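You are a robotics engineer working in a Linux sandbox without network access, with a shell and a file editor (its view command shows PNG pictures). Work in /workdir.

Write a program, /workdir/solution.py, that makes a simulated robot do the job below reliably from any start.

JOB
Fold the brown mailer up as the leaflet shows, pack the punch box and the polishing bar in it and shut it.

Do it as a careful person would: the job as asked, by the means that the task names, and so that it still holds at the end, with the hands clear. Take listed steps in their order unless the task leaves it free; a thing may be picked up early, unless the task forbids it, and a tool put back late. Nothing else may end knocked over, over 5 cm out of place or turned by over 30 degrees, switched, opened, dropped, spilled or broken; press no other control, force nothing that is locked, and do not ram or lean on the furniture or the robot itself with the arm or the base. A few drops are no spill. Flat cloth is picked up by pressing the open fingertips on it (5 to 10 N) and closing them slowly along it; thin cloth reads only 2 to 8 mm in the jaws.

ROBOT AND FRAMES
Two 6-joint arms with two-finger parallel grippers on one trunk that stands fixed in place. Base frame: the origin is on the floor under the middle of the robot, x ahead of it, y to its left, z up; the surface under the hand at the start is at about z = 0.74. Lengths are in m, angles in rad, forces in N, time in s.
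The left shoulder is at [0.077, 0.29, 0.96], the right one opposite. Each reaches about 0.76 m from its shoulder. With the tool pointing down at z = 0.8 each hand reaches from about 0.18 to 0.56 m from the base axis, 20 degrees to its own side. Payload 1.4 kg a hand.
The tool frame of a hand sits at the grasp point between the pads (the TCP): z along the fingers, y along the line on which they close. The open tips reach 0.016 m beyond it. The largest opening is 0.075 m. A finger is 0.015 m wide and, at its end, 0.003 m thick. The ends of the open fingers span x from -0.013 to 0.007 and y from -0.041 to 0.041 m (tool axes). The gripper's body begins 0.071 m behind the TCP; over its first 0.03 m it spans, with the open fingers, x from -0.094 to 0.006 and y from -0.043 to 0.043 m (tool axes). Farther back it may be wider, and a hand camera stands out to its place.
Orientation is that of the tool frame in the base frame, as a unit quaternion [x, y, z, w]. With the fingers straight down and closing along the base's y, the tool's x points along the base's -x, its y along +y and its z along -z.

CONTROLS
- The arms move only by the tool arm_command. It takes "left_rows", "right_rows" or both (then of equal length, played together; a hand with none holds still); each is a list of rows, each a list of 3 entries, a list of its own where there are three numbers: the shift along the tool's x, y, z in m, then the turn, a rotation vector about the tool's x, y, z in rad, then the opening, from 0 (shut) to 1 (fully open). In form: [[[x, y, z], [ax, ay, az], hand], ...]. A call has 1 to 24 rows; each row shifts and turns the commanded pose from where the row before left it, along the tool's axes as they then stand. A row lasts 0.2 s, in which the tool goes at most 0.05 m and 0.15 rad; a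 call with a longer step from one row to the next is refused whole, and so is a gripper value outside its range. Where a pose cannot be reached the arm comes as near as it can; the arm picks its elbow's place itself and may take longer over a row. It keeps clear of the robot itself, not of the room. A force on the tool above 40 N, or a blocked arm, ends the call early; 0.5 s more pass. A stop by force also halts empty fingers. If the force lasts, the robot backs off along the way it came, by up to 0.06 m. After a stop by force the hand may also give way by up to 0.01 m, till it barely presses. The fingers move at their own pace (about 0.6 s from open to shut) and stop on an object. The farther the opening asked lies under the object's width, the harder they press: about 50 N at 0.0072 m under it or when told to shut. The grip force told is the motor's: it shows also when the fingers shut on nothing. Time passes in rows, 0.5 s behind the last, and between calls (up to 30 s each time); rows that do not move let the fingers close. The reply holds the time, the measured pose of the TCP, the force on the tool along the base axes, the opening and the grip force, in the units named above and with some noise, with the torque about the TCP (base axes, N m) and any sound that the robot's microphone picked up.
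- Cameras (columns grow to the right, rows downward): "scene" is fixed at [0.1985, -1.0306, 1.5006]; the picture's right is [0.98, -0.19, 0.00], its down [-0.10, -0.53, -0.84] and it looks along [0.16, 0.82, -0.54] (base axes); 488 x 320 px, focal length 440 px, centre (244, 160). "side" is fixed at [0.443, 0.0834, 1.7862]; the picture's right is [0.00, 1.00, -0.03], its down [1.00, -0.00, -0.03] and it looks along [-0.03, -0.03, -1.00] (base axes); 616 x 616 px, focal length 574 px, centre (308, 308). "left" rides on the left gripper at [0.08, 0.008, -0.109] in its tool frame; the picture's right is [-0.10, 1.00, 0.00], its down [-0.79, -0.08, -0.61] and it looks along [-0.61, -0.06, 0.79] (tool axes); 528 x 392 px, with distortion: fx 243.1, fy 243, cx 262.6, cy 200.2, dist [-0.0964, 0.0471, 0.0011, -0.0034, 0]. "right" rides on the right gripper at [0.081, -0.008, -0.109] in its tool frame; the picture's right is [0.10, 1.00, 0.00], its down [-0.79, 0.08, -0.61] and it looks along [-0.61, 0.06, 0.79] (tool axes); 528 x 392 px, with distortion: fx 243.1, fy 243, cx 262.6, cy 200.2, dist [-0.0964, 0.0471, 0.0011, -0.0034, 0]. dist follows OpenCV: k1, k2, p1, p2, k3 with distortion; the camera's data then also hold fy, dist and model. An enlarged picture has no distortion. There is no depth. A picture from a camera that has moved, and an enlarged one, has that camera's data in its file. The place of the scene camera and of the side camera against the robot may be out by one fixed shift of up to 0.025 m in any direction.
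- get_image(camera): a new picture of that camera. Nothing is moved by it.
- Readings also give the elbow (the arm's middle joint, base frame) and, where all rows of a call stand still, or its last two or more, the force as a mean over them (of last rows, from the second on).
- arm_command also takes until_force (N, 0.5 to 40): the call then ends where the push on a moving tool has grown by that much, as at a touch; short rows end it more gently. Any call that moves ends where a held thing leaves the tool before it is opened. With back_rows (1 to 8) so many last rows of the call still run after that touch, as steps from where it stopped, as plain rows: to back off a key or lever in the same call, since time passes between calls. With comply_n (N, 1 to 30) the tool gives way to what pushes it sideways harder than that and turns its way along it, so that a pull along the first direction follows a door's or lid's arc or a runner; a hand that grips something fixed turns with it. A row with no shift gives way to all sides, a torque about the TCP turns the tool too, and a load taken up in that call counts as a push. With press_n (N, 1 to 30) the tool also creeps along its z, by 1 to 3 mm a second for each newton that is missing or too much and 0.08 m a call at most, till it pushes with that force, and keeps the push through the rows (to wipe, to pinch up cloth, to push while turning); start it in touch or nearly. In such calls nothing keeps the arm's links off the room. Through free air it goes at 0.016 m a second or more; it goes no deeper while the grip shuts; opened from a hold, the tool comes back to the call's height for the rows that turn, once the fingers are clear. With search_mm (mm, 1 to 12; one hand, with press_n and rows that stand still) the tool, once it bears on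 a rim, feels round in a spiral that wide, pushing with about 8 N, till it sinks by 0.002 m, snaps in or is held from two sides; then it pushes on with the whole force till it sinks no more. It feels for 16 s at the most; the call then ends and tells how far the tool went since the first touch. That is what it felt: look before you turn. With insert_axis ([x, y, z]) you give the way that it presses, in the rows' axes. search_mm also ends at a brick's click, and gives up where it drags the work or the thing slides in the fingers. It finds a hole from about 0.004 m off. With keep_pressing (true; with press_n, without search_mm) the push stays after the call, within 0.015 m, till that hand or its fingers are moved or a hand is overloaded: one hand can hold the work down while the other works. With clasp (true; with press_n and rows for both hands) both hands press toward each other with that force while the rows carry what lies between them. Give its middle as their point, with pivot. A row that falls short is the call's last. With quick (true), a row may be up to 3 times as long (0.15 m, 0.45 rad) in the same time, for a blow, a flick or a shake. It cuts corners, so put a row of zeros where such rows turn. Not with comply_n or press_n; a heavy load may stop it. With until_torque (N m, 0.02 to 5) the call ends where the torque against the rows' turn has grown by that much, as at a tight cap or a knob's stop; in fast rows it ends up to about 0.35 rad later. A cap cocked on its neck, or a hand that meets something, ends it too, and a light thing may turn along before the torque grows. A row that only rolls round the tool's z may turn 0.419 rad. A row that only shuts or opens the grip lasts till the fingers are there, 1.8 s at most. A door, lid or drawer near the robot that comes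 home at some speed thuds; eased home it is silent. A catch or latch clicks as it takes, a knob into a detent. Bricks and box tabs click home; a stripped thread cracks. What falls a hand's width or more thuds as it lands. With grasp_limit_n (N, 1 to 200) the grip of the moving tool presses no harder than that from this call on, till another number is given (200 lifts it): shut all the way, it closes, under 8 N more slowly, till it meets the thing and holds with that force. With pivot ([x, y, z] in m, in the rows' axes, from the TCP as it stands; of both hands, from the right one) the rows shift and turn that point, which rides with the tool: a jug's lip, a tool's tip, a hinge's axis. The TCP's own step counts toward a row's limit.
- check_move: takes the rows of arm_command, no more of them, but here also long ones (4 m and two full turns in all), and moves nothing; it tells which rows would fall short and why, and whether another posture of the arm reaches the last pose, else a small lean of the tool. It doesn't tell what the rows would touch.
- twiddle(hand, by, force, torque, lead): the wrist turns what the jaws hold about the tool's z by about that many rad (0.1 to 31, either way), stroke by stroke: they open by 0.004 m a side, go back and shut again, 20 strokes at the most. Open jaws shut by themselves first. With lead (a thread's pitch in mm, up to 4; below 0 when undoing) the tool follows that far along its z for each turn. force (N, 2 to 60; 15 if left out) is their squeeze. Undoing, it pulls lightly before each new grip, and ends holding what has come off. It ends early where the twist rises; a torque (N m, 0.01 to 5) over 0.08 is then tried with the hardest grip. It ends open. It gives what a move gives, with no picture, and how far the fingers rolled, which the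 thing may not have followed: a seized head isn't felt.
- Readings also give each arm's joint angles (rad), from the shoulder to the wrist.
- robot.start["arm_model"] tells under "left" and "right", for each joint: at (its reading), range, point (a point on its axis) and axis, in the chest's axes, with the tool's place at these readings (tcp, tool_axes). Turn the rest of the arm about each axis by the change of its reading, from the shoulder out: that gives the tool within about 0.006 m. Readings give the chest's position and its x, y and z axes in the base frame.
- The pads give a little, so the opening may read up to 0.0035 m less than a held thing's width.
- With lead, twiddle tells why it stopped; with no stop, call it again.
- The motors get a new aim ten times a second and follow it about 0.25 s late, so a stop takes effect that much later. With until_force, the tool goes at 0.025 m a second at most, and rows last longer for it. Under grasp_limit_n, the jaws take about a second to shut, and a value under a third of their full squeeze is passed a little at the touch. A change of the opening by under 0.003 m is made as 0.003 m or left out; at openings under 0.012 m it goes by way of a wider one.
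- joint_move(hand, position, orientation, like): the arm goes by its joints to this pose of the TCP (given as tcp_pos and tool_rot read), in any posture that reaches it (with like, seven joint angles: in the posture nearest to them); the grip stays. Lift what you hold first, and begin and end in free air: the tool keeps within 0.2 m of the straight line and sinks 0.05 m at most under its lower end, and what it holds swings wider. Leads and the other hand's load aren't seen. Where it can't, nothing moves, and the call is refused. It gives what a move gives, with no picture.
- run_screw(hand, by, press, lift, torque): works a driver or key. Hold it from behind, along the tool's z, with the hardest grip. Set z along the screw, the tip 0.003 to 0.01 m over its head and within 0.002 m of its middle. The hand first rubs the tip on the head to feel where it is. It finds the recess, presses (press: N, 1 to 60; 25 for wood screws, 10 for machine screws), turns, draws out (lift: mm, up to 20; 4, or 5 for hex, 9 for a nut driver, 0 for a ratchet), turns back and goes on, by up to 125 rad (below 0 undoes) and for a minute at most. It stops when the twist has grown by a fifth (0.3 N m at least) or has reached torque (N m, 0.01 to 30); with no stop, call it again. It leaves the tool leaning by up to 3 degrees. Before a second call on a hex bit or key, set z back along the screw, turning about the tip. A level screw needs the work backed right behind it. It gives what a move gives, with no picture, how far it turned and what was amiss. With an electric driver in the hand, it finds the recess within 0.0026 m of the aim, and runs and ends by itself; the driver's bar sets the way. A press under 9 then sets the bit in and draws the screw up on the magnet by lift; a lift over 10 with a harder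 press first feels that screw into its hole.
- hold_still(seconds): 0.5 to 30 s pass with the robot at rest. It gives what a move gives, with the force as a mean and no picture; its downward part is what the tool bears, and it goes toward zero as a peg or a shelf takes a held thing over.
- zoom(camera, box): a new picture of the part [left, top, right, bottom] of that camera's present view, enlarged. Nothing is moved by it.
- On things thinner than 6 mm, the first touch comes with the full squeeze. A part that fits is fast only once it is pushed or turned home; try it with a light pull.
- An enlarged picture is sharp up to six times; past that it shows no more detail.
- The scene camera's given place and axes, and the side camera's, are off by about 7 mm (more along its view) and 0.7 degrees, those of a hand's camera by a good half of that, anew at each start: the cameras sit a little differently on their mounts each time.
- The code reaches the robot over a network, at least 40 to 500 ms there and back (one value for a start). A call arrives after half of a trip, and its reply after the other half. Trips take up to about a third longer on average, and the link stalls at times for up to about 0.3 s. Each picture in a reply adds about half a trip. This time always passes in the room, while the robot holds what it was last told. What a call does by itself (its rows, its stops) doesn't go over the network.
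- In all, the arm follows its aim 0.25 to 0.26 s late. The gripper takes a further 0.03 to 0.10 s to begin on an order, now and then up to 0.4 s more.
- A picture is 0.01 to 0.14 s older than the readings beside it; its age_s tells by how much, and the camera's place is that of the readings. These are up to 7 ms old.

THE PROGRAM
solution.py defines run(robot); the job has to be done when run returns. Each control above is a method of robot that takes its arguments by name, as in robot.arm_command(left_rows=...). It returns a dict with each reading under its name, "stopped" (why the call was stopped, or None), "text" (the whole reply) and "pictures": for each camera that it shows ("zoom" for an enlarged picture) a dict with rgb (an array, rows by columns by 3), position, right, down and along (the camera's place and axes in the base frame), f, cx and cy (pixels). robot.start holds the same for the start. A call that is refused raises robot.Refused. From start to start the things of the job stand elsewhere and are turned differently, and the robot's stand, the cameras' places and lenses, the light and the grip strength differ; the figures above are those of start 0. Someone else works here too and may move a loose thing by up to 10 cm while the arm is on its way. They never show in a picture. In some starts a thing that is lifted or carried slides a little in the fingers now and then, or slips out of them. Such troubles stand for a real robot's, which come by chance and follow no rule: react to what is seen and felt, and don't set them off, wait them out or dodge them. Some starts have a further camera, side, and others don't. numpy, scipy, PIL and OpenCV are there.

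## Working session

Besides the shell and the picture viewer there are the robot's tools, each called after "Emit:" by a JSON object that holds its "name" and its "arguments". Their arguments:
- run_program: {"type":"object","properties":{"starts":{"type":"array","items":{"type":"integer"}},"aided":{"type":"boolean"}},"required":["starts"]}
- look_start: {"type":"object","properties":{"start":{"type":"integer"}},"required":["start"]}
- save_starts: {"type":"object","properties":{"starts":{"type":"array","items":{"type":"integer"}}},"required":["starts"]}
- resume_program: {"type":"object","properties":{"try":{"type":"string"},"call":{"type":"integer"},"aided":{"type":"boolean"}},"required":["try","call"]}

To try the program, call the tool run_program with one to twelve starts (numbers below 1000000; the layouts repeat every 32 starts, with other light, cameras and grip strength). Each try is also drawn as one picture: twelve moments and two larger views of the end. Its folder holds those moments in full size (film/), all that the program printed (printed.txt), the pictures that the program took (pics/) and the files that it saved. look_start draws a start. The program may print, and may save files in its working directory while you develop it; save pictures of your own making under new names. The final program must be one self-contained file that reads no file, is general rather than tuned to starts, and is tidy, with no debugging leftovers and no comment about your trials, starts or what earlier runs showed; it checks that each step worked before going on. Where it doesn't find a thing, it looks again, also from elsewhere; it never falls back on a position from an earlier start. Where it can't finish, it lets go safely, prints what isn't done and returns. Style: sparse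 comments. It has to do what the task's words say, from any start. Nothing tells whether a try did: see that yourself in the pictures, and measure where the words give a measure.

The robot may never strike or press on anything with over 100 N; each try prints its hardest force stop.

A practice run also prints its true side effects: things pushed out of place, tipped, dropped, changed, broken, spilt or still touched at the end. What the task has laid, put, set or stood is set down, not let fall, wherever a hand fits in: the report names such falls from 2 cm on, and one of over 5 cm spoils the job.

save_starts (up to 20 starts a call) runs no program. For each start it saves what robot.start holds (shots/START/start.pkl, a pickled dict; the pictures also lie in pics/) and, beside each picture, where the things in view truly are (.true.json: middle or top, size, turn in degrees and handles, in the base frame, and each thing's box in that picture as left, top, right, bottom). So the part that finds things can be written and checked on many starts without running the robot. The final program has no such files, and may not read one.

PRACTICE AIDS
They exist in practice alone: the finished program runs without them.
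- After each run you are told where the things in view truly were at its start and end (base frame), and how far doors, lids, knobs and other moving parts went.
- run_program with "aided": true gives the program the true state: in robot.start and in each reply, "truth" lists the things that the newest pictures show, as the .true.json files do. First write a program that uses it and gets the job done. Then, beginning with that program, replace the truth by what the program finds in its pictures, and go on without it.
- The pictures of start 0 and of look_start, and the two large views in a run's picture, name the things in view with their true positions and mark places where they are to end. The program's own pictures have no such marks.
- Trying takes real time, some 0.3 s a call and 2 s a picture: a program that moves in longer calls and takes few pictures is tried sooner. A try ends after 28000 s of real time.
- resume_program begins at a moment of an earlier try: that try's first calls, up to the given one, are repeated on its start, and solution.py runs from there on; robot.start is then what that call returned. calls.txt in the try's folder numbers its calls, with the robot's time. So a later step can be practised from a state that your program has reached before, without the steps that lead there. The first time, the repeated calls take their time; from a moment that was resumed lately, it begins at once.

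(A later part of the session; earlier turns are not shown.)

View /workdir/pics/a.png

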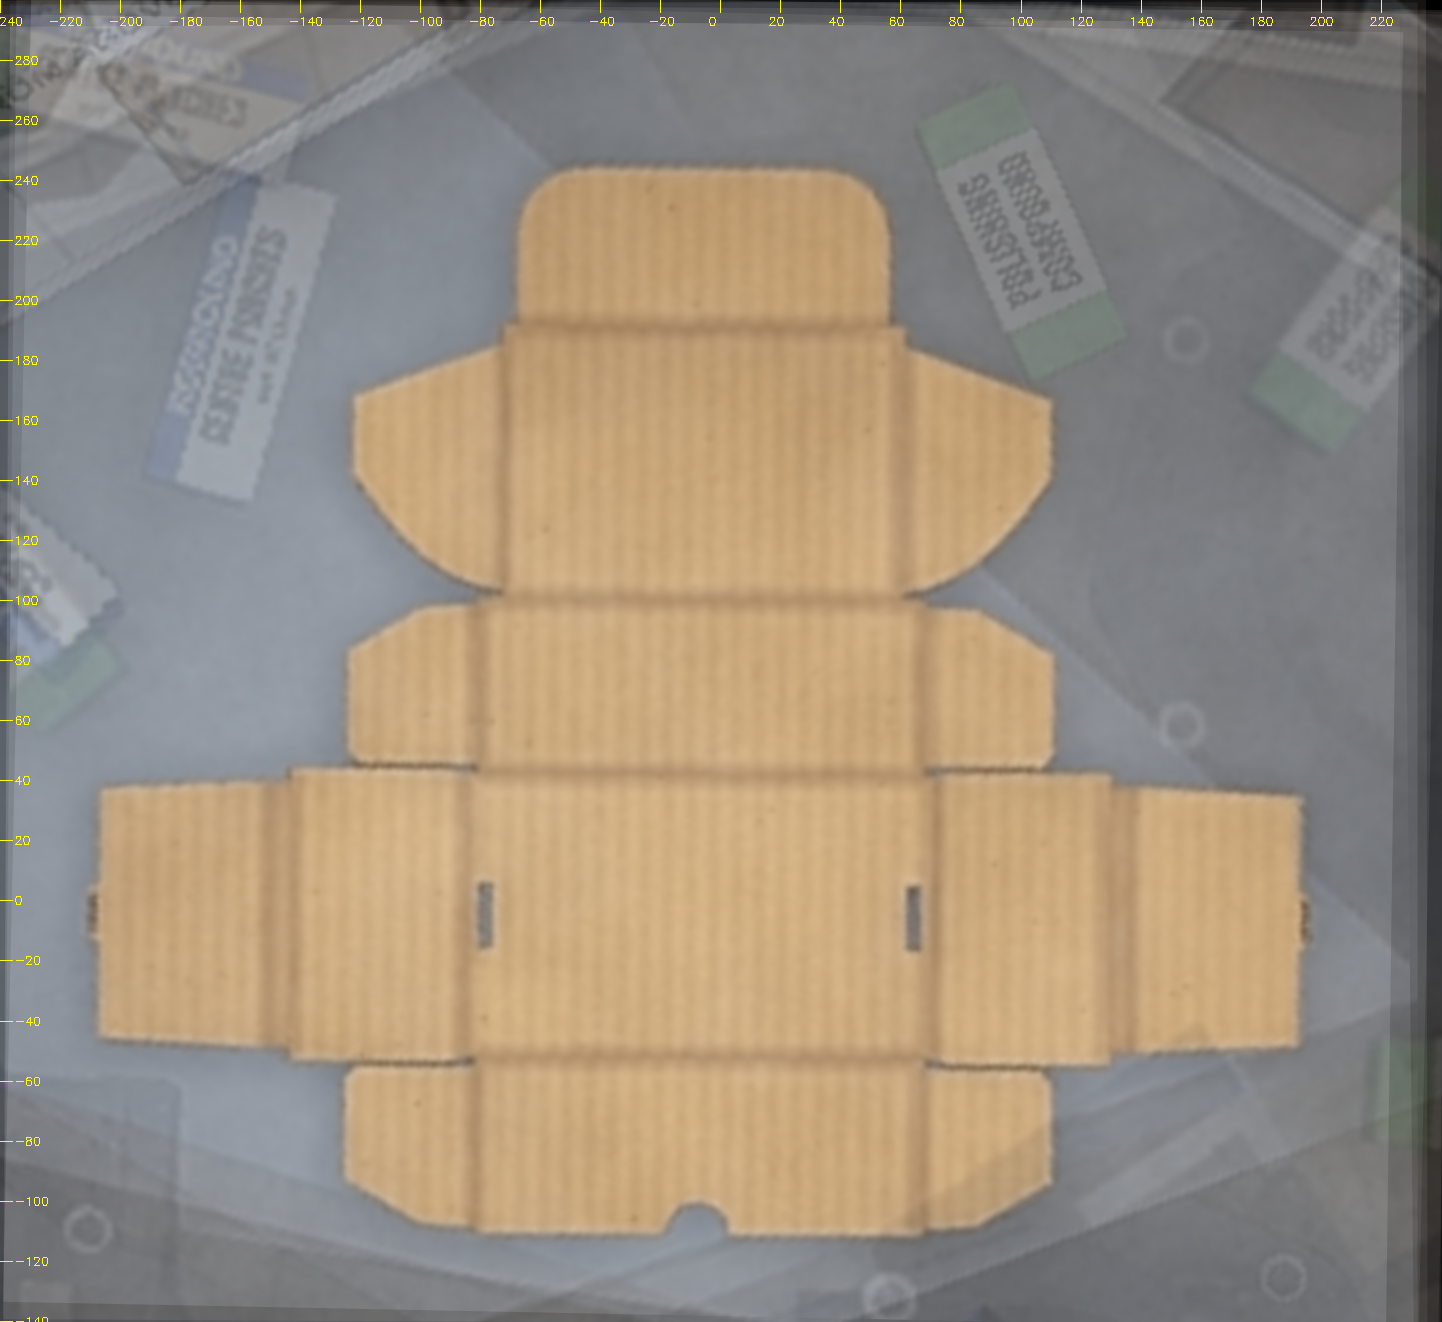

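```bash
cd /workdir
cat > solution.py <<'E'
import json, pickle, time, numpy as np, cv2
def show(r):
    print({k:v for k,v in r.items() if k not in('text','pictures','truth','arm_model')}, list(r['pictures']))
def run(robot):
    t=time.time()
    r=robot.arm_command(left_rows=[[[0,0,0.02],[0,0,0],1]]*4); print(r['text']); show(r); print(time.time()-t); t=time.time()
    print('truth' in r, len(r.get('truth',[])))
    for i in range(4):
        r=robot.arm_command(left_rows=[[[0,0,0.0],[0,0,0],1]]*2); print(r['time'],r['left_tcp_pos'],r['left_tool_rot'],r['left_contact_force'],list(r['pictures']),time.time()-t); t=time.time()
    r=robot.hold_still(seconds=1); print(r['text'],'truth' in r,time.time()-t); t=time.time()
    r=robot.check_move(left_rows=[[[0,0,0.05],[0,0,0],1],[[-.5,0,0.05],[0,0,0],1]]); print(r,time.time()-t); t=time.time()
    r=robot.get_image(camera='left'); show(r); print(time.time()-t); t=time.time()
    r=robot.arm_command(left_rows=[[[0,0,0.01],[0,0,0],0]]*4,right_rows=[[[0,0,0.02],[0,0,0],0]]*4); show(r);print(time.time()-t); t=time.time()
    r=robot.zoom(camera='left',box=[130,100,400,300]); print(time.time()-t); t=time.time()
    r=robot.zoom(camera='right',box=[130,100,400,300])
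    import os; print(os.getcwd())
E
```

```text
(no output)
```

Emit:
{"name": "run_program", "arguments": {"starts": [0], "aided": true}}

```text
start 0: the program ran to its end; ended at 11 s after 11 calls; force stops 0; side effects: none; picture: runs/004_start0/film.png
truly, at the start (base frame, m): brown mailer middle [0.44, 0.008, 0.741], turned -121.0 degrees; punch box middle [0.474, 0.32, 0.748], turned -146.0 degrees; brown mailer inside top [0.444, 0.006, 0.743], turned -121.0 degrees; polishing bar middle [0.347, -0.271, 0.748], turned 19.0 degrees; brown mailer front wall middle [0.375, 0.047, 0.741], turned to 0.0 degrees (shut 90.0, open 0.0); brown mailer left front ear middle [0.425, 0.128, 0.741], turned to -0.0 degrees (shut 90.0, open 0.0); brown mailer right front ear middle [0.326, -0.035, 0.741], turned to -0.0 degrees (shut 90.0, open 0.0); brown mailer right inner wall middle [0.351, -0.14, 0.741], turned to -0.0 degrees (shut 90.0, open 0.0); brown mailer right wall top middle [0.367, -0.113, 0.741], turned to -0.0 degrees (shut 90.0, open 0.0); brown mailer right outer wall middle [0.384, -0.085, 0.741], turned to -0.0 degrees (shut 90.0, open 0.0); brown mailer left outer wall middle [0.496, 0.1, 0.741], turned to -0.0 degrees (shut 90.0, open 0.0); brown mailer left wall top middle [0.513, 0.128, 0.741], turned to -0.0 degrees (shut 90.0, open 0.0); brown mailer left inner wall middle [0.53, 0.155, 0.741], turned to -0.0 degrees (shut 90.0, open 0.0); brown mailer right back ear middle [0.455, -0.113, 0.741], turned to 0.0 degrees (shut 90.0, open 0.0); brown mailer back wall middle [0.506, -0.032, 0.741], turned to -0.0 degrees (shut 90.0, open 0.0); brown mailer left back ear middle [0.554, 0.05, 0.741], turned to 0.0 degrees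 (shut 90.0, open 0.0)
truly, at the end (base frame, m): brown mailer middle [0.44, 0.008, 0.741], turned -121.0 degrees; punch box middle [0.474, 0.32, 0.748], turned -146.0 degrees; brown mailer inside top [0.444, 0.006, 0.743], turned -121.0 degrees; polishing bar middle [0.347, -0.271, 0.748], turned 19.0 degrees; brown mailer front wall middle [0.375, 0.047, 0.741], turned to 0.0 degrees (shut 90.0, open 0.0); brown mailer left front ear middle [0.425, 0.128, 0.741], turned to -0.0 degrees (shut 90.0, open 0.0); brown mailer right front ear middle [0.326, -0.035, 0.741], turned to -0.0 degrees (shut 90.0, open 0.0); brown mailer right inner wall middle [0.351, -0.14, 0.741], turned to -0.0 degrees (shut 90.0, open 0.0); brown mailer left outer wall middle [0.496, 0.1, 0.741], turned to -0.0 degrees (shut 90.0, open 0.0); brown mailer right wall top middle [0.367, -0.113, 0.741], turned to -0.0 degrees (shut 90.0, open 0.0); brown mailer right outer wall middle [0.384, -0.085, 0.741], turned to -0.0 degrees (shut 90.0, open 0.0); brown mailer left wall top middle [0.513, 0.128, 0.741], turned to -0.0 degrees (shut 90.0, open 0.0); brown mailer left inner wall middle [0.53, 0.155, 0.741], turned to -0.0 degrees (shut 90.0, open 0.0); brown mailer right back ear middle [0.455, -0.113, 0.741], turned to 0.0 degrees (shut 90.0, open 0.0); brown mailer back wall middle [0.506, -0.032, 0.741], turned to -0.0 degrees (shut 90.0, open 0.0); brown mailer left back ear middle [0.554, 0.05, 0.741], turned to 0.0 degrees (shut 90.0, open 0.0)
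truly, parts that move: brown mailer front wall turns from 90 (shut) to 0 (open) degrees: 0 at the start, 0 to 0 on the way, 0 at the end; brown mailer left front ear turns from 90 (shut) to 0 (open) degrees: -0 at the start, -0 to -0 on the way, -0 at the end; brown mailer right front ear turns from 90 (shut) to 0 (open) degrees: -0 at the start, -0 to -0 on the way, -0 at the end; brown mailer right inner wall turns from 90 (shut) to 0 (open) degrees: -0 at the start, -0 to -0 on the way, -0 at the end; brown mailer right wall top turns from 90 (shut) to 0 (open) degrees: -0 at the start, -0 to -0 on the way, -0 at the end; brown mailer right outer wall turns from 90 (shut) to 0 (open) degrees: -0 at the start, -0 to -0 on the way, -0 at the end; brown mailer left outer wall turns from 90 (shut) to 0 (open) degrees: -0 at the start, -0 to -0 on the way, -0 at the end; brown mailer left wall top turns from 90 (shut) to 0 (open) degrees: -0 at the start, -0 to -0 on the way, -0 at the end
 0.741], 'handles': [[0.541, 0.174, 0.741]], 'moves': 'turns', 'axis': [0.85, -0.52, 0.0], 'pivot': [0.515, 0.131, 0.741], 'now': -0.0, 'shut_open': [90.0, 0.0]}, {'name': 'brown mailer right outer wall', 'centre': [0.384, -0.085, 0.741], 'moves': 'turns', 'axis': [-0.85, 0.52, 0.0], 'pivot': [0.4, -0.059, 0.741], 'now': -0.0, 'shut_open': [90.0, 0.0]}, {'name': 'brown mailer right inner wall', 'centre': [0.351, -0.14, 0.741], 'handles': [[0.34, -0.158, 0.741]], 'moves': 'turns', 'axis': [-0.85, 0.52, 0.0], 'pivot': [0.366, -0.116, 0.741], 'now': -0.0, 'shut_open': [90.0, 0.0]}, {'name': 'brown mailer right wall top', 'centre': [0.367, -0.113, 0.741], 'moves': 'turns', 'axis': [-0.85, 0.52, 0.0], 'pivot': [0.369, -0.11, 0.741], 'now': -0.0, 'shut_open': [90.0, 0.0]}, {'name': 'brown mailer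 back wall', 'centre': [0.506, -0.032, 0.741], 'moves': 'turns', 'axis': [-0.52, -0.85, 0.0], 'pivot': [0.481, -0.017, 0.741], 'now': -0.0, 'shut_open': [90.0, 0.0]}, {'name': 'brown mailer left back ear', 'centre': [0.554, 0.05, 0.741], 'handles': [[0.559, 0.065, 0.741]], 'moves': 'turns', 'axis': [0.85, -0.52, 0.0], 'pivot': [0.546, 0.031, 0.741], 'now': 0.0, 'shut_open': [90.0, 0.0]}, {'name': 'brown mailer right back ear', 'centre': [0.455, -0.113, 0.741], 'handles': [[0.444, -0.124, 0.741]], 'moves': 'turns', 'axis': [-0.85, 0.52, 0.0], 'pivot': [0.468, -0.097, 0.741], 'now': 0.0, 'shut_open': [90.0, 0.0]}], 'pictures': {}} 0.5235118865966797
{'stopped': None, 'taken': ''} ['left']
1.4143893718719482
{'stopped': None, 'time': 9.9, 'left_tcp_pos': [0.3095, 0.1296, 0.8629], 'left_tool_rot': [0.0, 1.0, 0.001, 0.004], 'left_contact_force': [0.6, -0.2, 1.6], 'left_torque': [0.06, 0.08, 0.0], 'left_opening': 0.0, 'left_finger_force': 33.3, 'left_joint angles': [0.529, 0.342, 0.0, 1.899, 0.894, 1.576, 0.529], 'left_elbow': [0.1539, 0.245, 1.2089], 'right_tcp_pos': [0.2533, -0.104, 0.9396], 'right_tool_rot': [0.002, 1.0, 0.005, 0.002], 'right_contact_force': [-0.5, 0.7, 1.1], 'right_torque': [-0.07, 0.09, -0.01], 'right_opening': 0.0, 'right_finger_force': 35.9, 'right_joint angles': [0.686, 0.14, 0.0, 1.836, 1.157, 1.566, 0.691], 'right_elbow': [0.1041, -0.2639, 1.2208], "left joints allow a turn about the tool's z of": [2.793, -1.571], "right joints allow a turn about the tool's z of": [1.396, -2.967], 'chest position': [0.0, 0.0001, 0.9599], 'chest axes': [[1.0, 0.0, 0.0], [0.0, 1.0, 0.0], [0.0, 0.0, 1.0]]} []
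1.998384714126587
1.3092987537384033
/workdir/runs/004_start0
```

Emit:
{"name": "save_starts", "arguments": {"starts": [32,33,34,35,100,101,102,103,1000,1001,5003,77777]}}

```text
shots/32: start.pkl, pics/000_scene.true.json, pics/000_right.true.json, pics/000_left.true.json, pics/000_side.true.json
shots/33: start.pkl, pics/000_scene.true.json, pics/000_right.true.json, pics/000_left.true.json, pics/000_side.true.json
shots/34: start.pkl, pics/000_scene.true.json, pics/000_right.true.json, pics/000_left.true.json, pics/000_side.true.json
shots/35: start.pkl, pics/000_scene.true.json, pics/000_right.true.json, pics/000_left.true.json, pics/000_side.true.json
shots/100: start.pkl, pics/000_scene.true.json, pics/000_right.true.json, pics/000_left.true.json, pics/000_side.true.json
shots/101: start.pkl, pics/000_scene.true.json, pics/000_right.true.json, pics/000_left.true.json, pics/000_side.true.json
shots/102: start.pkl, pics/000_scene.true.json, pics/000_right.true.json, pics/000_left.true.json, pics/000_side.true.json
shots/103: start.pkl, pics/000_scene.true.json, pics/000_right.true.json, pics/000_left.true.json, pics/000_side.true.json
shots/1000: start.pkl, pics/000_scene.true.json, pics/000_right.true.json, pics/000_left.true.json, pics/000_side.true.json
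shots/1001: start.pkl, pics/000_scene.true.json, pics/000_right.true.json, pics/000_left.true.json, pics/000_side.true.json
shots/5003: start.pkl, pics/000_scene.true.json, pics/000_right.true.json, pics/000_left.true.json, pics/000_side.true.json
shots/77777: start.pkl, pics/000_scene.true.json, pics/000_right.true.json, pics/000_left.true.json, pics/000_side.true.json
```

```bash
cd /workdir; cut -c1-420 runs/004_start0/printed.txt | head -90; cat runs/004_start0/calls.txt; python3 -c "
import cv2,numpy as np,glob
fs=sorted(glob.glob('runs/004_start0/pics/0[0-9][1-9]*.png')+glob.glob('runs/004_start0/pics/0[1-9]0*.png'));print(fs)
ims=[cv2.resize(cv2.imread(f),(528,392)) for f in fs]
cv2.imwrite('pics/a.png',np.hstack(ims[:3]))
"
```

```text
time: 1.4
left_tcp_pos: [0.3106, 0.1299, 0.9024]
left_tool_rot: [-0.001, 1.0, 0.001, 0.005]
left_contact_force: [0.5, -0.3, 2.6]
left_torque: [0.05, 0.12, 0.06]
left_opening: 0.075
left_finger_force: 0.1
left_joint angles: [0.527, 0.291, 0.0, 1.799, 1.044, 1.576, 0.529]
left_elbow: [0.143, 0.2521, 1.2131]
right_tcp_pos: [0.2525, -0.1056, 1.0159]
right_tool_rot: [0.001, 1.0, 0.004, 0.001]
right_contact_force: [0.9, 0.0, 0.5]
right_torque: [0.0, 0.03, -0.01]
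right_opening: 0.075
right_finger_force: 0.0
right_joint angles: [0.686, 0.131, 0.0, 1.543, 1.461, 1.566, 0.686]
right_elbow: [0.102, -0.2659, 1.222]
left joints allow a turn about the tool's z of: [2.793, -1.571]
chest position: [0.0, 0.0001, 0.9599]
chest axes: [[1.0, 0.0, 0.0], [0.0, 1.0, 0.0], [0.0, 0.0, 1.0]]
{'stopped': None, 'time': 1.4, 'left_tcp_pos': [0.3106, 0.1299, 0.9024], 'left_tool_rot': [-0.001, 1.0, 0.001, 0.005], 'left_contact_force': [0.5, -0.3, 2.6], 'left_torque': [0.05, 0.12, 0.06], 'left_opening': 0.075, 'left_finger_force': 0.1, 'left_joint angles': [0.527, 0.291, 0.0, 1.799, 1.044, 1.576, 0.529], 'left_elbow': [0.143, 0.2521, 1.2131], 'right_tcp_pos': [0.2525, -0.1056, 1.0159], 'right_tool_rot': [0.001
1.6053452491760254
True 16
2.6 [0.3103, 0.1297, 0.9026] [-0.001, 1.0, 0.001, 0.004] [0.7, -0.2, 0.6] [] 1.2655227184295654
3.7 [0.3103, 0.1297, 0.9025] [-0.001, 1.0, 0.001, 0.004] [-0.3, -0.9, 0.8] [] 1.0067644119262695
4.8 [0.3103, 0.1298, 0.9025] [-0.001, 1.0, 0.001, 0.004] [-0.3, -0.5, 0.9] [] 0.9877920150756836
6.0 [0.3103, 0.1298, 0.9025] [-0.001, 1.0, 0.001, 0.004] [-0.4, 0.4, 1.0] [] 1.166919469833374
time: 7.7
left_tcp_pos: [0.3102, 0.1298, 0.9024]
left_tool_rot: [-0.001, 1.0, 0.001, 0.004]
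left_contact_force: [-0.6, 0.1, 0.0]
left_mean force: [-0.19, -0.24, 0.79]
left_torque: [0.02, 0.0, 0.02]
left_opening: 0.075
left_finger_force: 0.1
left_joint angles: [0.527, 0.291, 0.0, 1.799, 1.044, 1.576, 0.529]
left_elbow: [0.143, 0.2521, 1.2131]
right_tcp_pos: [0.2525, -0.1056, 1.0159]
right_tool_rot: [0.001, 1.0, 0.004, 0.001]
right_contact_force: [-1.1, -0.7, -0.5]
right_mean force: [-0.02, -0.02, 0.06]
right_torque: [0.01, 0.0, 0.01]
right_opening: 0.075
right_finger_force: 0.0
right_joint angles: [0.686, 0.131, 0.0, 1.543, 1.461, 1.566, 0.686]
right_elbow: [0.102, -0.2659, 1.222]
chest position: [0.0, 0.0001, 0.9599]
chest axes: [[1.0, 0.0, 0.0], [0.0, 1.0, 0.0], [0.0, 0.0, 1.0]] True 2.0749032497406006
{'stopped': None, 'text': "left hand would fall short: row 2 (row 2: the arm can't take that pose from this posture; short by 0.302 m and 0.0 rad; no clear posture reaches the last pose from here)", 'left hand would fall short': "row 2 (row 2: the arm can't take that pose from this posture; short by 0.302 m and 0.0 rad; no clear posture reaches the last pose from here)", 'truth': [{'name': 'brown mailer', 'centre': [
{'stopped': None, 'taken': ''} ['left']
1.4143893718719482
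{'stopped': None, 'time': 9.9, 'left_tcp_pos': [0.3095, 0.1296, 0.8629], 'left_tool_rot': [0.0, 1.0, 0.001, 0.004], 'left_contact_force': [0.6, -0.2, 1.6], 'left_torque': [0.06, 0.08, 0.0], 'left_opening': 0.0, 'left_finger_force': 33.3, 'left_joint angles': [0.529, 0.342, 0.0, 1.899, 0.894, 1.576, 0.529], 'left_elbow': [0.1539, 0.245, 1.2089], 'right_tcp_pos': [0.2533, -0.104, 0.9396], 'right_tool_rot': [0.002, 1.0,
1.998384714126587
1.3092987537384033
/workdir/runs/004_start0
1 1.4 s arm_command
2 2.6 s arm_command
3 3.7 s arm_command
4 4.8 s arm_command
5 6.0 s arm_command
6 7.7 s hold_still
7 7.9 s check_move
8 8.1 s get_image
9 9.9 s arm_command
10 10.1 s zoom
11 10.4 s zoom
['runs/004_start0/pics/009_left.png', 'runs/004_start0/pics/011_zoom.png', 'runs/004_start0/pics/012_zoom.png']
```

View /workdir/pics/a.png

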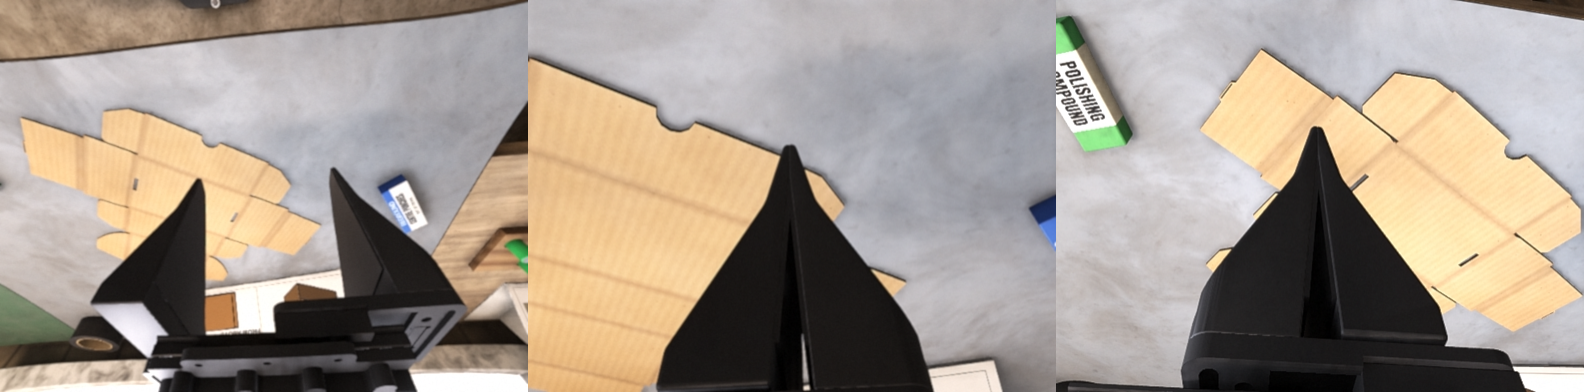

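```bash
cd /workdir; mkdir -p dev; cat > dev/lib.py <<'E'
import json, pickle, time, numpy as np, cv2
from scipy.spatial.transform import Rotation as Rot
np.set_printoptions(precision=4,suppress=True,linewidth=200)
A=lambda *v: np.array(v,float)
def rv(v): return Rot.from_rotvec(v).as_matrix()
def logm(R): return Rot.from_matrix(R).as_rotvec()
def unit(v): v=np.asarray(v,float); return v/np.linalg.norm(v)
def frame(z,x=None,y=None):
    z=unit(z)
    if x is not None:
        y=unit(np.cross(z,x)); x=np.cross(y,z)
    else:
        x=unit(np.cross(y,z)); y=np.cross(z,x)
    return np.stack([x,y,z],1)
DOWN=np.diag([-1.,1,-1])
def Rz(d): return rv([0,0,np.radians(d)])
def Rx(d): return rv([np.radians(d),0,0])
def Ry(d): return rv([0,np.radians(d),0])
class Bot:
    def __init__(s,robot):
        s.robot=robot; s.take(robot.start); s.cmd={}
        for h in('left','right'): s.sync(h)
        s.grip={h:min(1,s.r[h+'_opening']/.075) for h in('left','right')}
    def take(s,r):
        if 'left_tcp_pos' in r: s.r=r
        if 'truth' in r: s.truth={t['name'].replace('brown mailer ',''):t for t in r['truth']}
        return r
    def pose(s,h): return np.array(s.r[h+'_tcp_pos']),Rot.from_quat(s.r[h+'_tool_rot']).as_matrix()
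    def sync(s,h): s.cmd[h]=s.pose(h)
    def path(s,h,wps,v=.04,w=.13):
        p,R=s.cmd[h]; g=s.grip[h]; out=[]
        for wp in wps:
            p1=p if wp[0] is None else np.array(wp[0],float); R1=R if len(wp)<2 or wp[1] is None else wp[1]
            g=wp[2] if len(wp)>2 else g
            d=logm(R.T@R1); n=int(max(1,np.ceil(np.linalg.norm(p1-p)/v-1e-6),np.ceil(np.linalg.norm(d)/w-1e-6)))
            out+=[(p+(p1-p)*k/n,R@rv(d*k/n),g) for k in range(1,n+1)]; p,R=p1,R1
        return out
    def play(s,paths,**kw):
        n=max(len(v) for v in paths.values())
        paths={h:v+[v[-1]]*(n-len(v)) for h,v in paths.items()}
        for i in range(0,n,24):
            a={}
            for h,v in paths.items():
                p,R=s.cmd[h]; rows=[]
                for p1,R1,g in v[i:i+24]:
                    rows.append([(R.T@(p1-p)).tolist(),logm(R.T@R1).tolist(),float(g)]); p,R=p1,R1
                a[h+'_rows']=rows; s.cmd[h]=(p,R); s.grip[h]=g
            r=s.take(s.robot.arm_command(**a,**kw))
            if r['stopped']:
                print('STOP',r['stopped'])
                for h in paths: s.sync(h)
                break
        return r
    def go(s,h,*wps,v=.04,w=.13,**kw): return s.play({h:s.path(h,wps,v,w)},**kw)
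    def rep(s,h,tag=''):
        p,R=s.pose(h); pc,Rc=s.cmd[h]
        print(tag,h,'t',s.r['time'],'p',p,'err mm',((p-pc)*1000).round(1),'deg',np.degrees(logm(R@Rc.T)).round(1),'F',s.r[h+'_contact_force'],'o',s.r[h+'_opening'],'q',s.r[h+'_joint angles'])
    def pic(s,cam): return s.take(s.robot.get_image(camera=cam))['pictures'][cam]
    def zoom_at(s,cam,P,half):
        c=s.cams[cam]; d=np.array(P)-c['position']; z=d@c['along']
        u=c['cx']+c['f']*(d@c['right'])/z; v=c['cy']+c['f']*(d@c['down'])/z; k=c['f']*half/z
        H,W=c['rgb'].shape[:2]; kx=k*W/H
        return s.take(s.robot.zoom(camera=cam,box=[int(max(0,u-kx)),int(max(0,v-k)),int(min(W,u+kx)),int(min(H,v+k))]))['pictures']['zoom']
E
cat > mk.sh <<'E'
#!/bin/bash
cat /workdir/dev/lib.py $1 > /workdir/solution.py
E
chmod +x mk.sh
cat > dev/e1.py <<'E'
def run(robot):
    b=Bot(robot); b.cams=robot.start['pictures']
    P=A(.40,-.20,.90)
    c=b.cams['scene']; ray=unit(P-c['position'])
    b.go('left',(A(.3,.35,1.0),DOWN,1))
    # side views of the right gripper
    b.go('right',(P,frame([0,-.5,-.85],y=-ray*-1),0))
    b.rep('right')
    R=frame(np.cross([1,0,0],ray)*-1,y=ray); b.go('right',(P,R,0)); b.rep('right'); b.zoom_at('scene',P-R[:,2]*.11,.17); b.zoom_at('scene',P-R[:,2]*.035,.065)
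    R=R@Rz(-90); b.go('right',(P,R,0)); b.rep('right'); b.zoom_at('scene',P-R[:,2]*.11,.17); b.zoom_at('scene',P-R[:,2]*.035,.065)
    b.go('right',(P,R,1),(P,R,1),(P,R,1)); b.zoom_at('scene',P-R[:,2]*.11,.17); b.zoom_at('scene',P-R[:,2]*.035,.065)
    b.go('right',(A(.45,-.25,.80),DOWN,0)); b.rep('right')
    for z in (.77,.762,.758,.754,.75,.745,.74,.735):
        b.go('right',(A(.45,-.25,z),)); b.rep('right',z)
    for i in range(2): b.go('right',(None,)); b.rep('right','still')
    for z in (.74,.745,.75,.755,.76,.765,.77,.78):
        b.go('right',(A(.45,-.25,z),)); b.rep('right',z)
    for d in ([.002,0,0],)*4+([-.002,0,0],)*4+([0,.002,0],)*4+([0,-.002,0],)*4:
        b.go('right',(b.cmd['right'][0]+d,)); b.rep('right',d)
E
./mk.sh dev/e1.py
```

```text
(no output)
```

Emit:
{"name": "run_program", "arguments": {"starts": [8]}}

```text
start 8: the program ran to its end; ended at 41 s after 46 calls; force stops 0; side effects: none; picture: runs/006_start8/film.png
truly, at the start (base frame, m): brown mailer middle [0.413, 0.066, 0.741], turned -97.0 degrees; punch box middle [0.423, 0.359, 0.748], turned 125.0 degrees; brown mailer inside top [0.417, 0.065, 0.743], turned -97.0 degrees; polishing bar middle [0.432, -0.291, 0.748], turned -141.0 degrees; brown mailer left front ear middle [0.349, 0.17, 0.741], turned to -0.0 degrees (shut 90.0, open 0.0); brown mailer left outer wall middle [0.425, 0.173, 0.741], turned to -0.0 degrees (shut 90.0, open 0.0); brown mailer left wall top middle [0.429, 0.206, 0.741], turned to -0.0 degrees (shut 90.0, open 0.0); brown mailer right inner wall middle [0.392, -0.106, 0.741], turned to -0.0 degrees (shut 90.0, open 0.0); brown mailer front wall middle [0.336, 0.075, 0.741], turned to 0.0 degrees (shut 90.0, open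 0.0); brown mailer right wall top middle [0.396, -0.074, 0.741], turned to -0.0 degrees (shut 90.0, open 0.0); brown mailer left inner wall middle [0.433, 0.237, 0.741], turned to -0.0 degrees (shut 90.0, open 0.0); brown mailer right front ear middle [0.326, -0.02, 0.741], turned to -0.0 degrees (shut 90.0, open 0.0); brown mailer right outer wall middle [0.4, -0.041, 0.741], turned to -0.0 degrees (shut 90.0, open 0.0); brown mailer left back ear middle [0.499, 0.152, 0.741], turned to 0.0 degrees (shut 90.0, open 0.0); brown mailer back wall middle [0.489, 0.057, 0.741], turned to -0.0 degrees (shut 90.0, open 0.0); brown mailer right back ear middle [0.476, -0.038, 0.741], turned to 0.0 degrees (shut 90.0, open 0.0)
truly, at the end (base frame, m): brown mailer middle [0.413, 0.066, 0.741], turned -97.0 degrees; punch box middle [0.423, 0.359, 0.748], turned 125.0 degrees; brown mailer inside top [0.417, 0.065, 0.743], turned -97.0 degrees; polishing bar middle [0.432, -0.291, 0.748], turned -141.0 degrees; brown mailer right inner wall middle [0.392, -0.106, 0.741], turned to -0.0 degrees (shut 90.0, open 0.0); brown mailer right wall top middle [0.396, -0.074, 0.741], turned to -0.0 degrees (shut 90.0, open 0.0); brown mailer right outer wall middle [0.4, -0.041, 0.741], turned to -0.0 degrees (shut 90.0, open 0.0); brown mailer right back ear middle [0.476, -0.038, 0.741], turned to 0.0 degrees (shut 90.0, open 0.0); brown mailer right lid wing middle [0.553, -0.04, 0.741], turned to 0.0 degrees (shut 90.0, open 0.0); brown mailer right front ear middle [0.326, -0.02, 0.741], turned to -0.0 degrees (shut 90.0, open 0.0); brown mailer left inner wall middle [0.433, 0.237, 0.741], turned to -0.0 degrees (shut 90.0, open 0.0); brown mailer left front ear middle [0.349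, 0.17, 0.741], turned to -0.0 degrees (shut 90.0, open 0.0); brown mailer left wall top middle [0.429, 0.206, 0.741], turned to -0.0 degrees (shut 90.0, open 0.0); brown mailer back wall middle [0.489, 0.057, 0.741], turned to -0.0 degrees (shut 90.0, open 0.0); brown mailer left outer wall middle [0.425, 0.173, 0.741], turned to -0.0 degrees (shut 90.0, open 0.0); brown mailer lid middle [0.564, 0.048, 0.741], turned to -0.0 degrees (shut 90.0, open 0.0)
truly, parts that move: brown mailer left front ear turns from 90 (shut) to 0 (open) degrees: -0 at the start, -0 to -0 on the way, -0 at the end; brown mailer left outer wall turns from 90 (shut) to 0 (open) degrees: -0 at the start, -0 to -0 on the way, -0 at the end; brown mailer left wall top turns from 90 (shut) to 0 (open) degrees: -0 at the start, -0 to -0 on the way, -0 at the end; brown mailer right inner wall turns from 90 (shut) to 0 (open) degrees: -0 at the start, -0 to -0 on the way, -0 at the end; brown mailer front wall turns from 90 (shut) to 0 (open) degrees: 0 at the start, 0 to 0 on the way, 0 at the end; brown mailer right wall top turns from 90 (shut) to 0 (open) degrees: -0 at the start, -0 to -0 on the way, -0 at the end; brown mailer left inner wall turns from 90 (shut) to 0 (open) degrees: -0 at the start, -0 to -0 on the way, -0 at the end; brown mailer right front ear turns from 90 (shut) to 0 (open) degrees: -0 at the start, -0 to -0 on the way, -0 at the end
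r mm [-27.2  92.4 211.7] deg [ 59.3 -76.3   7.1] F [0.4, -0.1, -1.6] o 0.0 q [0.038, 0.176, 0.0, 2.705, -1.459, 0.871, 0.674]
[0.002, 0, 0] right t 32.1 p [ 0.4291 -0.1589  0.9933] err mm [-28.9  91.1 213.3] deg [ 59.3 -76.2   7.1] F [0.4, 0.4, -1.7] o 0.0 q [0.035, 0.169, 0.0, 2.704, -1.45, 0.867, 0.674]
[-0.002, 0, 0] right t 32.9 p [ 0.4288 -0.1582  0.9932] err mm [-27.2  91.8 213.2] deg [ 59.3 -76.3   7.1] F [-0.1, -0.5, -1.7] o 0.0 q [0.037, 0.169, 0.0, 2.704, -1.45, 0.869, 0.674]
[-0.002, 0, 0] right t 33.6 p [ 0.4287 -0.1569  0.9935] err mm [-25.3  93.1 213.5] deg [ 59.5 -76.4   7.4] F [-0.8, -0.3, 4.4] o 0.0 q [0.04, 0.173, 0.0, 2.704, -1.461, 0.871, 0.674]
[-0.002, 0, 0] right t 34.4 p [ 0.4288 -0.1555  0.9921] err mm [-23.2  94.5 212.1] deg [ 59.5 -76.4   7.5] F [-0.7, -1.1, 2.3] o 0.0 q [0.045, 0.182, 0.0, 2.704, -1.468, 0.873, 0.674]
[-0.002, 0, 0] right t 35.2 p [ 0.4276 -0.1554  0.9915] err mm [-22.4  94.6 211.5] deg [ 59.5 -76.5   7.5] F [1.4, 0.0, 2.1] o 0.0 q [0.045, 0.183, 0.0, 2.709, -1.475, 0.873, 0.674]
[0, 0.002, 0] right t 36.0 p [ 0.4268 -0.1539  0.9908] err mm [-23.2  94.1 210.8] deg [ 59.5 -76.3   7.4] F [0.1, 0.0, 0.6] o 0.0 q [0.051, 0.182, 0.0, 2.71, -1.473, 0.878, 0.674]
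[0, 0.002, 0] right t 36.8 p [ 0.4256 -0.1521  0.99  ] err mm [-24.4  93.9 210. ] deg [ 59.6 -76.    7.3] F [2.5, -0.8, -0.9] o 0.0 q [0.058, 0.182, 0.0, 2.716, -1.473, 0.883, 0.674]
[0, 0.002, 0] right t 37.5 p [ 0.4242 -0.1505  0.991 ] err mm [-25.8  93.5 211. ] deg [ 59.7 -76.1   7.2] F [2.0, -1.0, -1.8] o 0.0 q [0.065, 0.173, 0.0, 2.719, -1.471, 0.892, 0.674]
[0, 0.002, 0] right t 38.3 p [ 0.4235 -0.1495  0.9925] err mm [-26.5  92.5 212.5] deg [ 59.7 -76.2   7.3] F [8.0, -1.7, -6.3] o 0.0 q [0.068, 0.162, 0.0, 2.721, -1.464, 0.897, 0.674]
[0, -0.002, 0] right t 39.1 p [ 0.4241 -0.1512  0.9922] err mm [-25.9  92.8 212.2] deg [ 59.5 -76.2   7.1] F [-2.3, 1.1, 2.2] o 0.0 q [0.063, 0.164, 0.0, 2.721, -1.464, 0.892, 0.674]
[0, -0.002, 0] right t 39.9 p [ 0.4252 -0.1515  0.9925] err mm [-24.8  94.5 212.5] deg [ 59.6 -76.3   7.1] F [-1.9, 0.2, 1.6] o 0.0 q [0.061, 0.168, 0.0, 2.717, -1.464, 0.892, 0.674]
[0, -0.002, 0] right t 40.7 p [ 0.4257 -0.153   0.9898] err mm [-24.3  95.  209.8] deg [ 59.4 -76.1   6.9] F [-2.0, -0.8, 1.4] o 0.0 q [0.056, 0.178, 0.0, 2.717, -1.47, 0.89, 0.674]
[0, -0.002, 0] right t 41.5 p [ 0.4272 -0.1536  0.9883] err mm [-22.8  96.4 208.3] deg [ 59.4 -76.1   7. ] F [-4.5, 0.8, 3.5] o 0.0 q [0.054, 0.188, 0.0, 2.712, -1.477, 0.887, 0.674]
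```

```bash
cd /workdir; cut -c1-250 runs/006_start8/printed.txt | head -8; cat > mont.py <<'E'
import sys,cv2,numpy as np,glob
# mont.py cols width files...
c=int(sys.argv[1]); w=int(sys.argv[2]); fs=sys.argv[3:]
ims=[cv2.imread(f) for f in fs]; ims=[cv2.resize(i,(w,int(i.shape[0]*w/i.shape[1])),interpolation=cv2.INTER_AREA if w<i.shape[1] else cv2.INTER_CUBIC) for i in ims]
for i,f in zip(ims,fs): cv2.putText(i,f.split('/')[-1][:-4],(3,16),0,.55,(0,0,255),2)
rows=[]
for k in range(0,len(ims),c):
    r=ims[k:k+c]; h=max(i.shape[0] for i in r)
    r=[np.pad(i,((0,h-i.shape[0]),(0,0),(0,0))) for i in r]; r=np.hstack(r); rows.append(np.pad(r,((0,0),(0,c*w-r.shape[1]),(0,0))))
cv2.imwrite('/workdir/pics/a.png',np.vstack(rows))
E
python3 mont.py 3 600 runs/006_start8/pics/*zoom.png
```

```text
 right t 4.8 p [ 0.3607 -0.1622  0.9248] err mm [-39.3  37.8  24.8] deg [ 2.3 19.9 75.5] F [0.0, -0.2, 1.0] o 0.0 q [0.499, 0.087, 0.0, 1.955, 1.012, 1.937, 2.053]
 right t 5.8 p [ 0.3611 -0.1647  0.9244] err mm [-38.9  35.3  24.4] deg [ 108.8 -104.6    7.7] F [-1.9, -1.0, -1.2] o 0.0 q [0.538, 0.147, 0.0, 1.892, 1.091, 2.026, 2.053]
 right t 9.2 p [ 0.3606 -0.1667  0.9257] err mm [-39.4  33.3  25.7] deg [ 108.4 -105.2    8. ] F [-2.4, -3.0, -0.8] o 0.0 q [0.583, 0.375, 0.0, 1.625, 1.152, 2.033, 0.541]
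 right t 14.8 p [ 0.4145 -0.1697  0.9874] err mm [-35.5  80.3 187.4] deg [ 59.3 -76.7   7.3] F [-2.3, 1.6, 3.3] o 0.0 q [-0.007, 0.171, 0.0, 2.768, -1.532, 0.826, 0.686]
0.77 right t 15.5 p [ 0.4325 -0.1504  0.9901] err mm [-17.5  99.6 220.1] deg [ 59.6 -76.5   7.1] F [-5.6, -0.3, 1.4] o 0.0 q [0.063, 0.208, 0.0, 2.69, -1.482, 0.892, 0.677]
0.762 right t 16.3 p [ 0.4394 -0.1442  0.9907] err mm [-10.6 105.8 228.7] deg [ 59.8 -76.3   7.1] F [-3.6, -0.4, 1.2] o 0.0 q [0.084, 0.222, 0.0, 2.658, -1.463, 0.911, 0.674]
0.758 right t 17.1 p [ 0.4418 -0.1412  0.9912] err mm [ -8.2 108.8 233.2] deg [ 59.9 -76.3   7.3] F [-4.2, -0.7, 0.7] o 0.0 q [0.094, 0.229, 0.0, 2.646, -1.454, 0.92, 0.672]
0.754 right t 17.9 p [ 0.4453 -0.1373  0.991 ] err mm [ -4.7 112.7 237. ] deg [ 59.9 -76.3   7.3] F [0.2, 0.3, -2.4] o 0.0 q [0.106, 0.237, 0.0, 2.632, -1.447, 0.934, 0.67]
```

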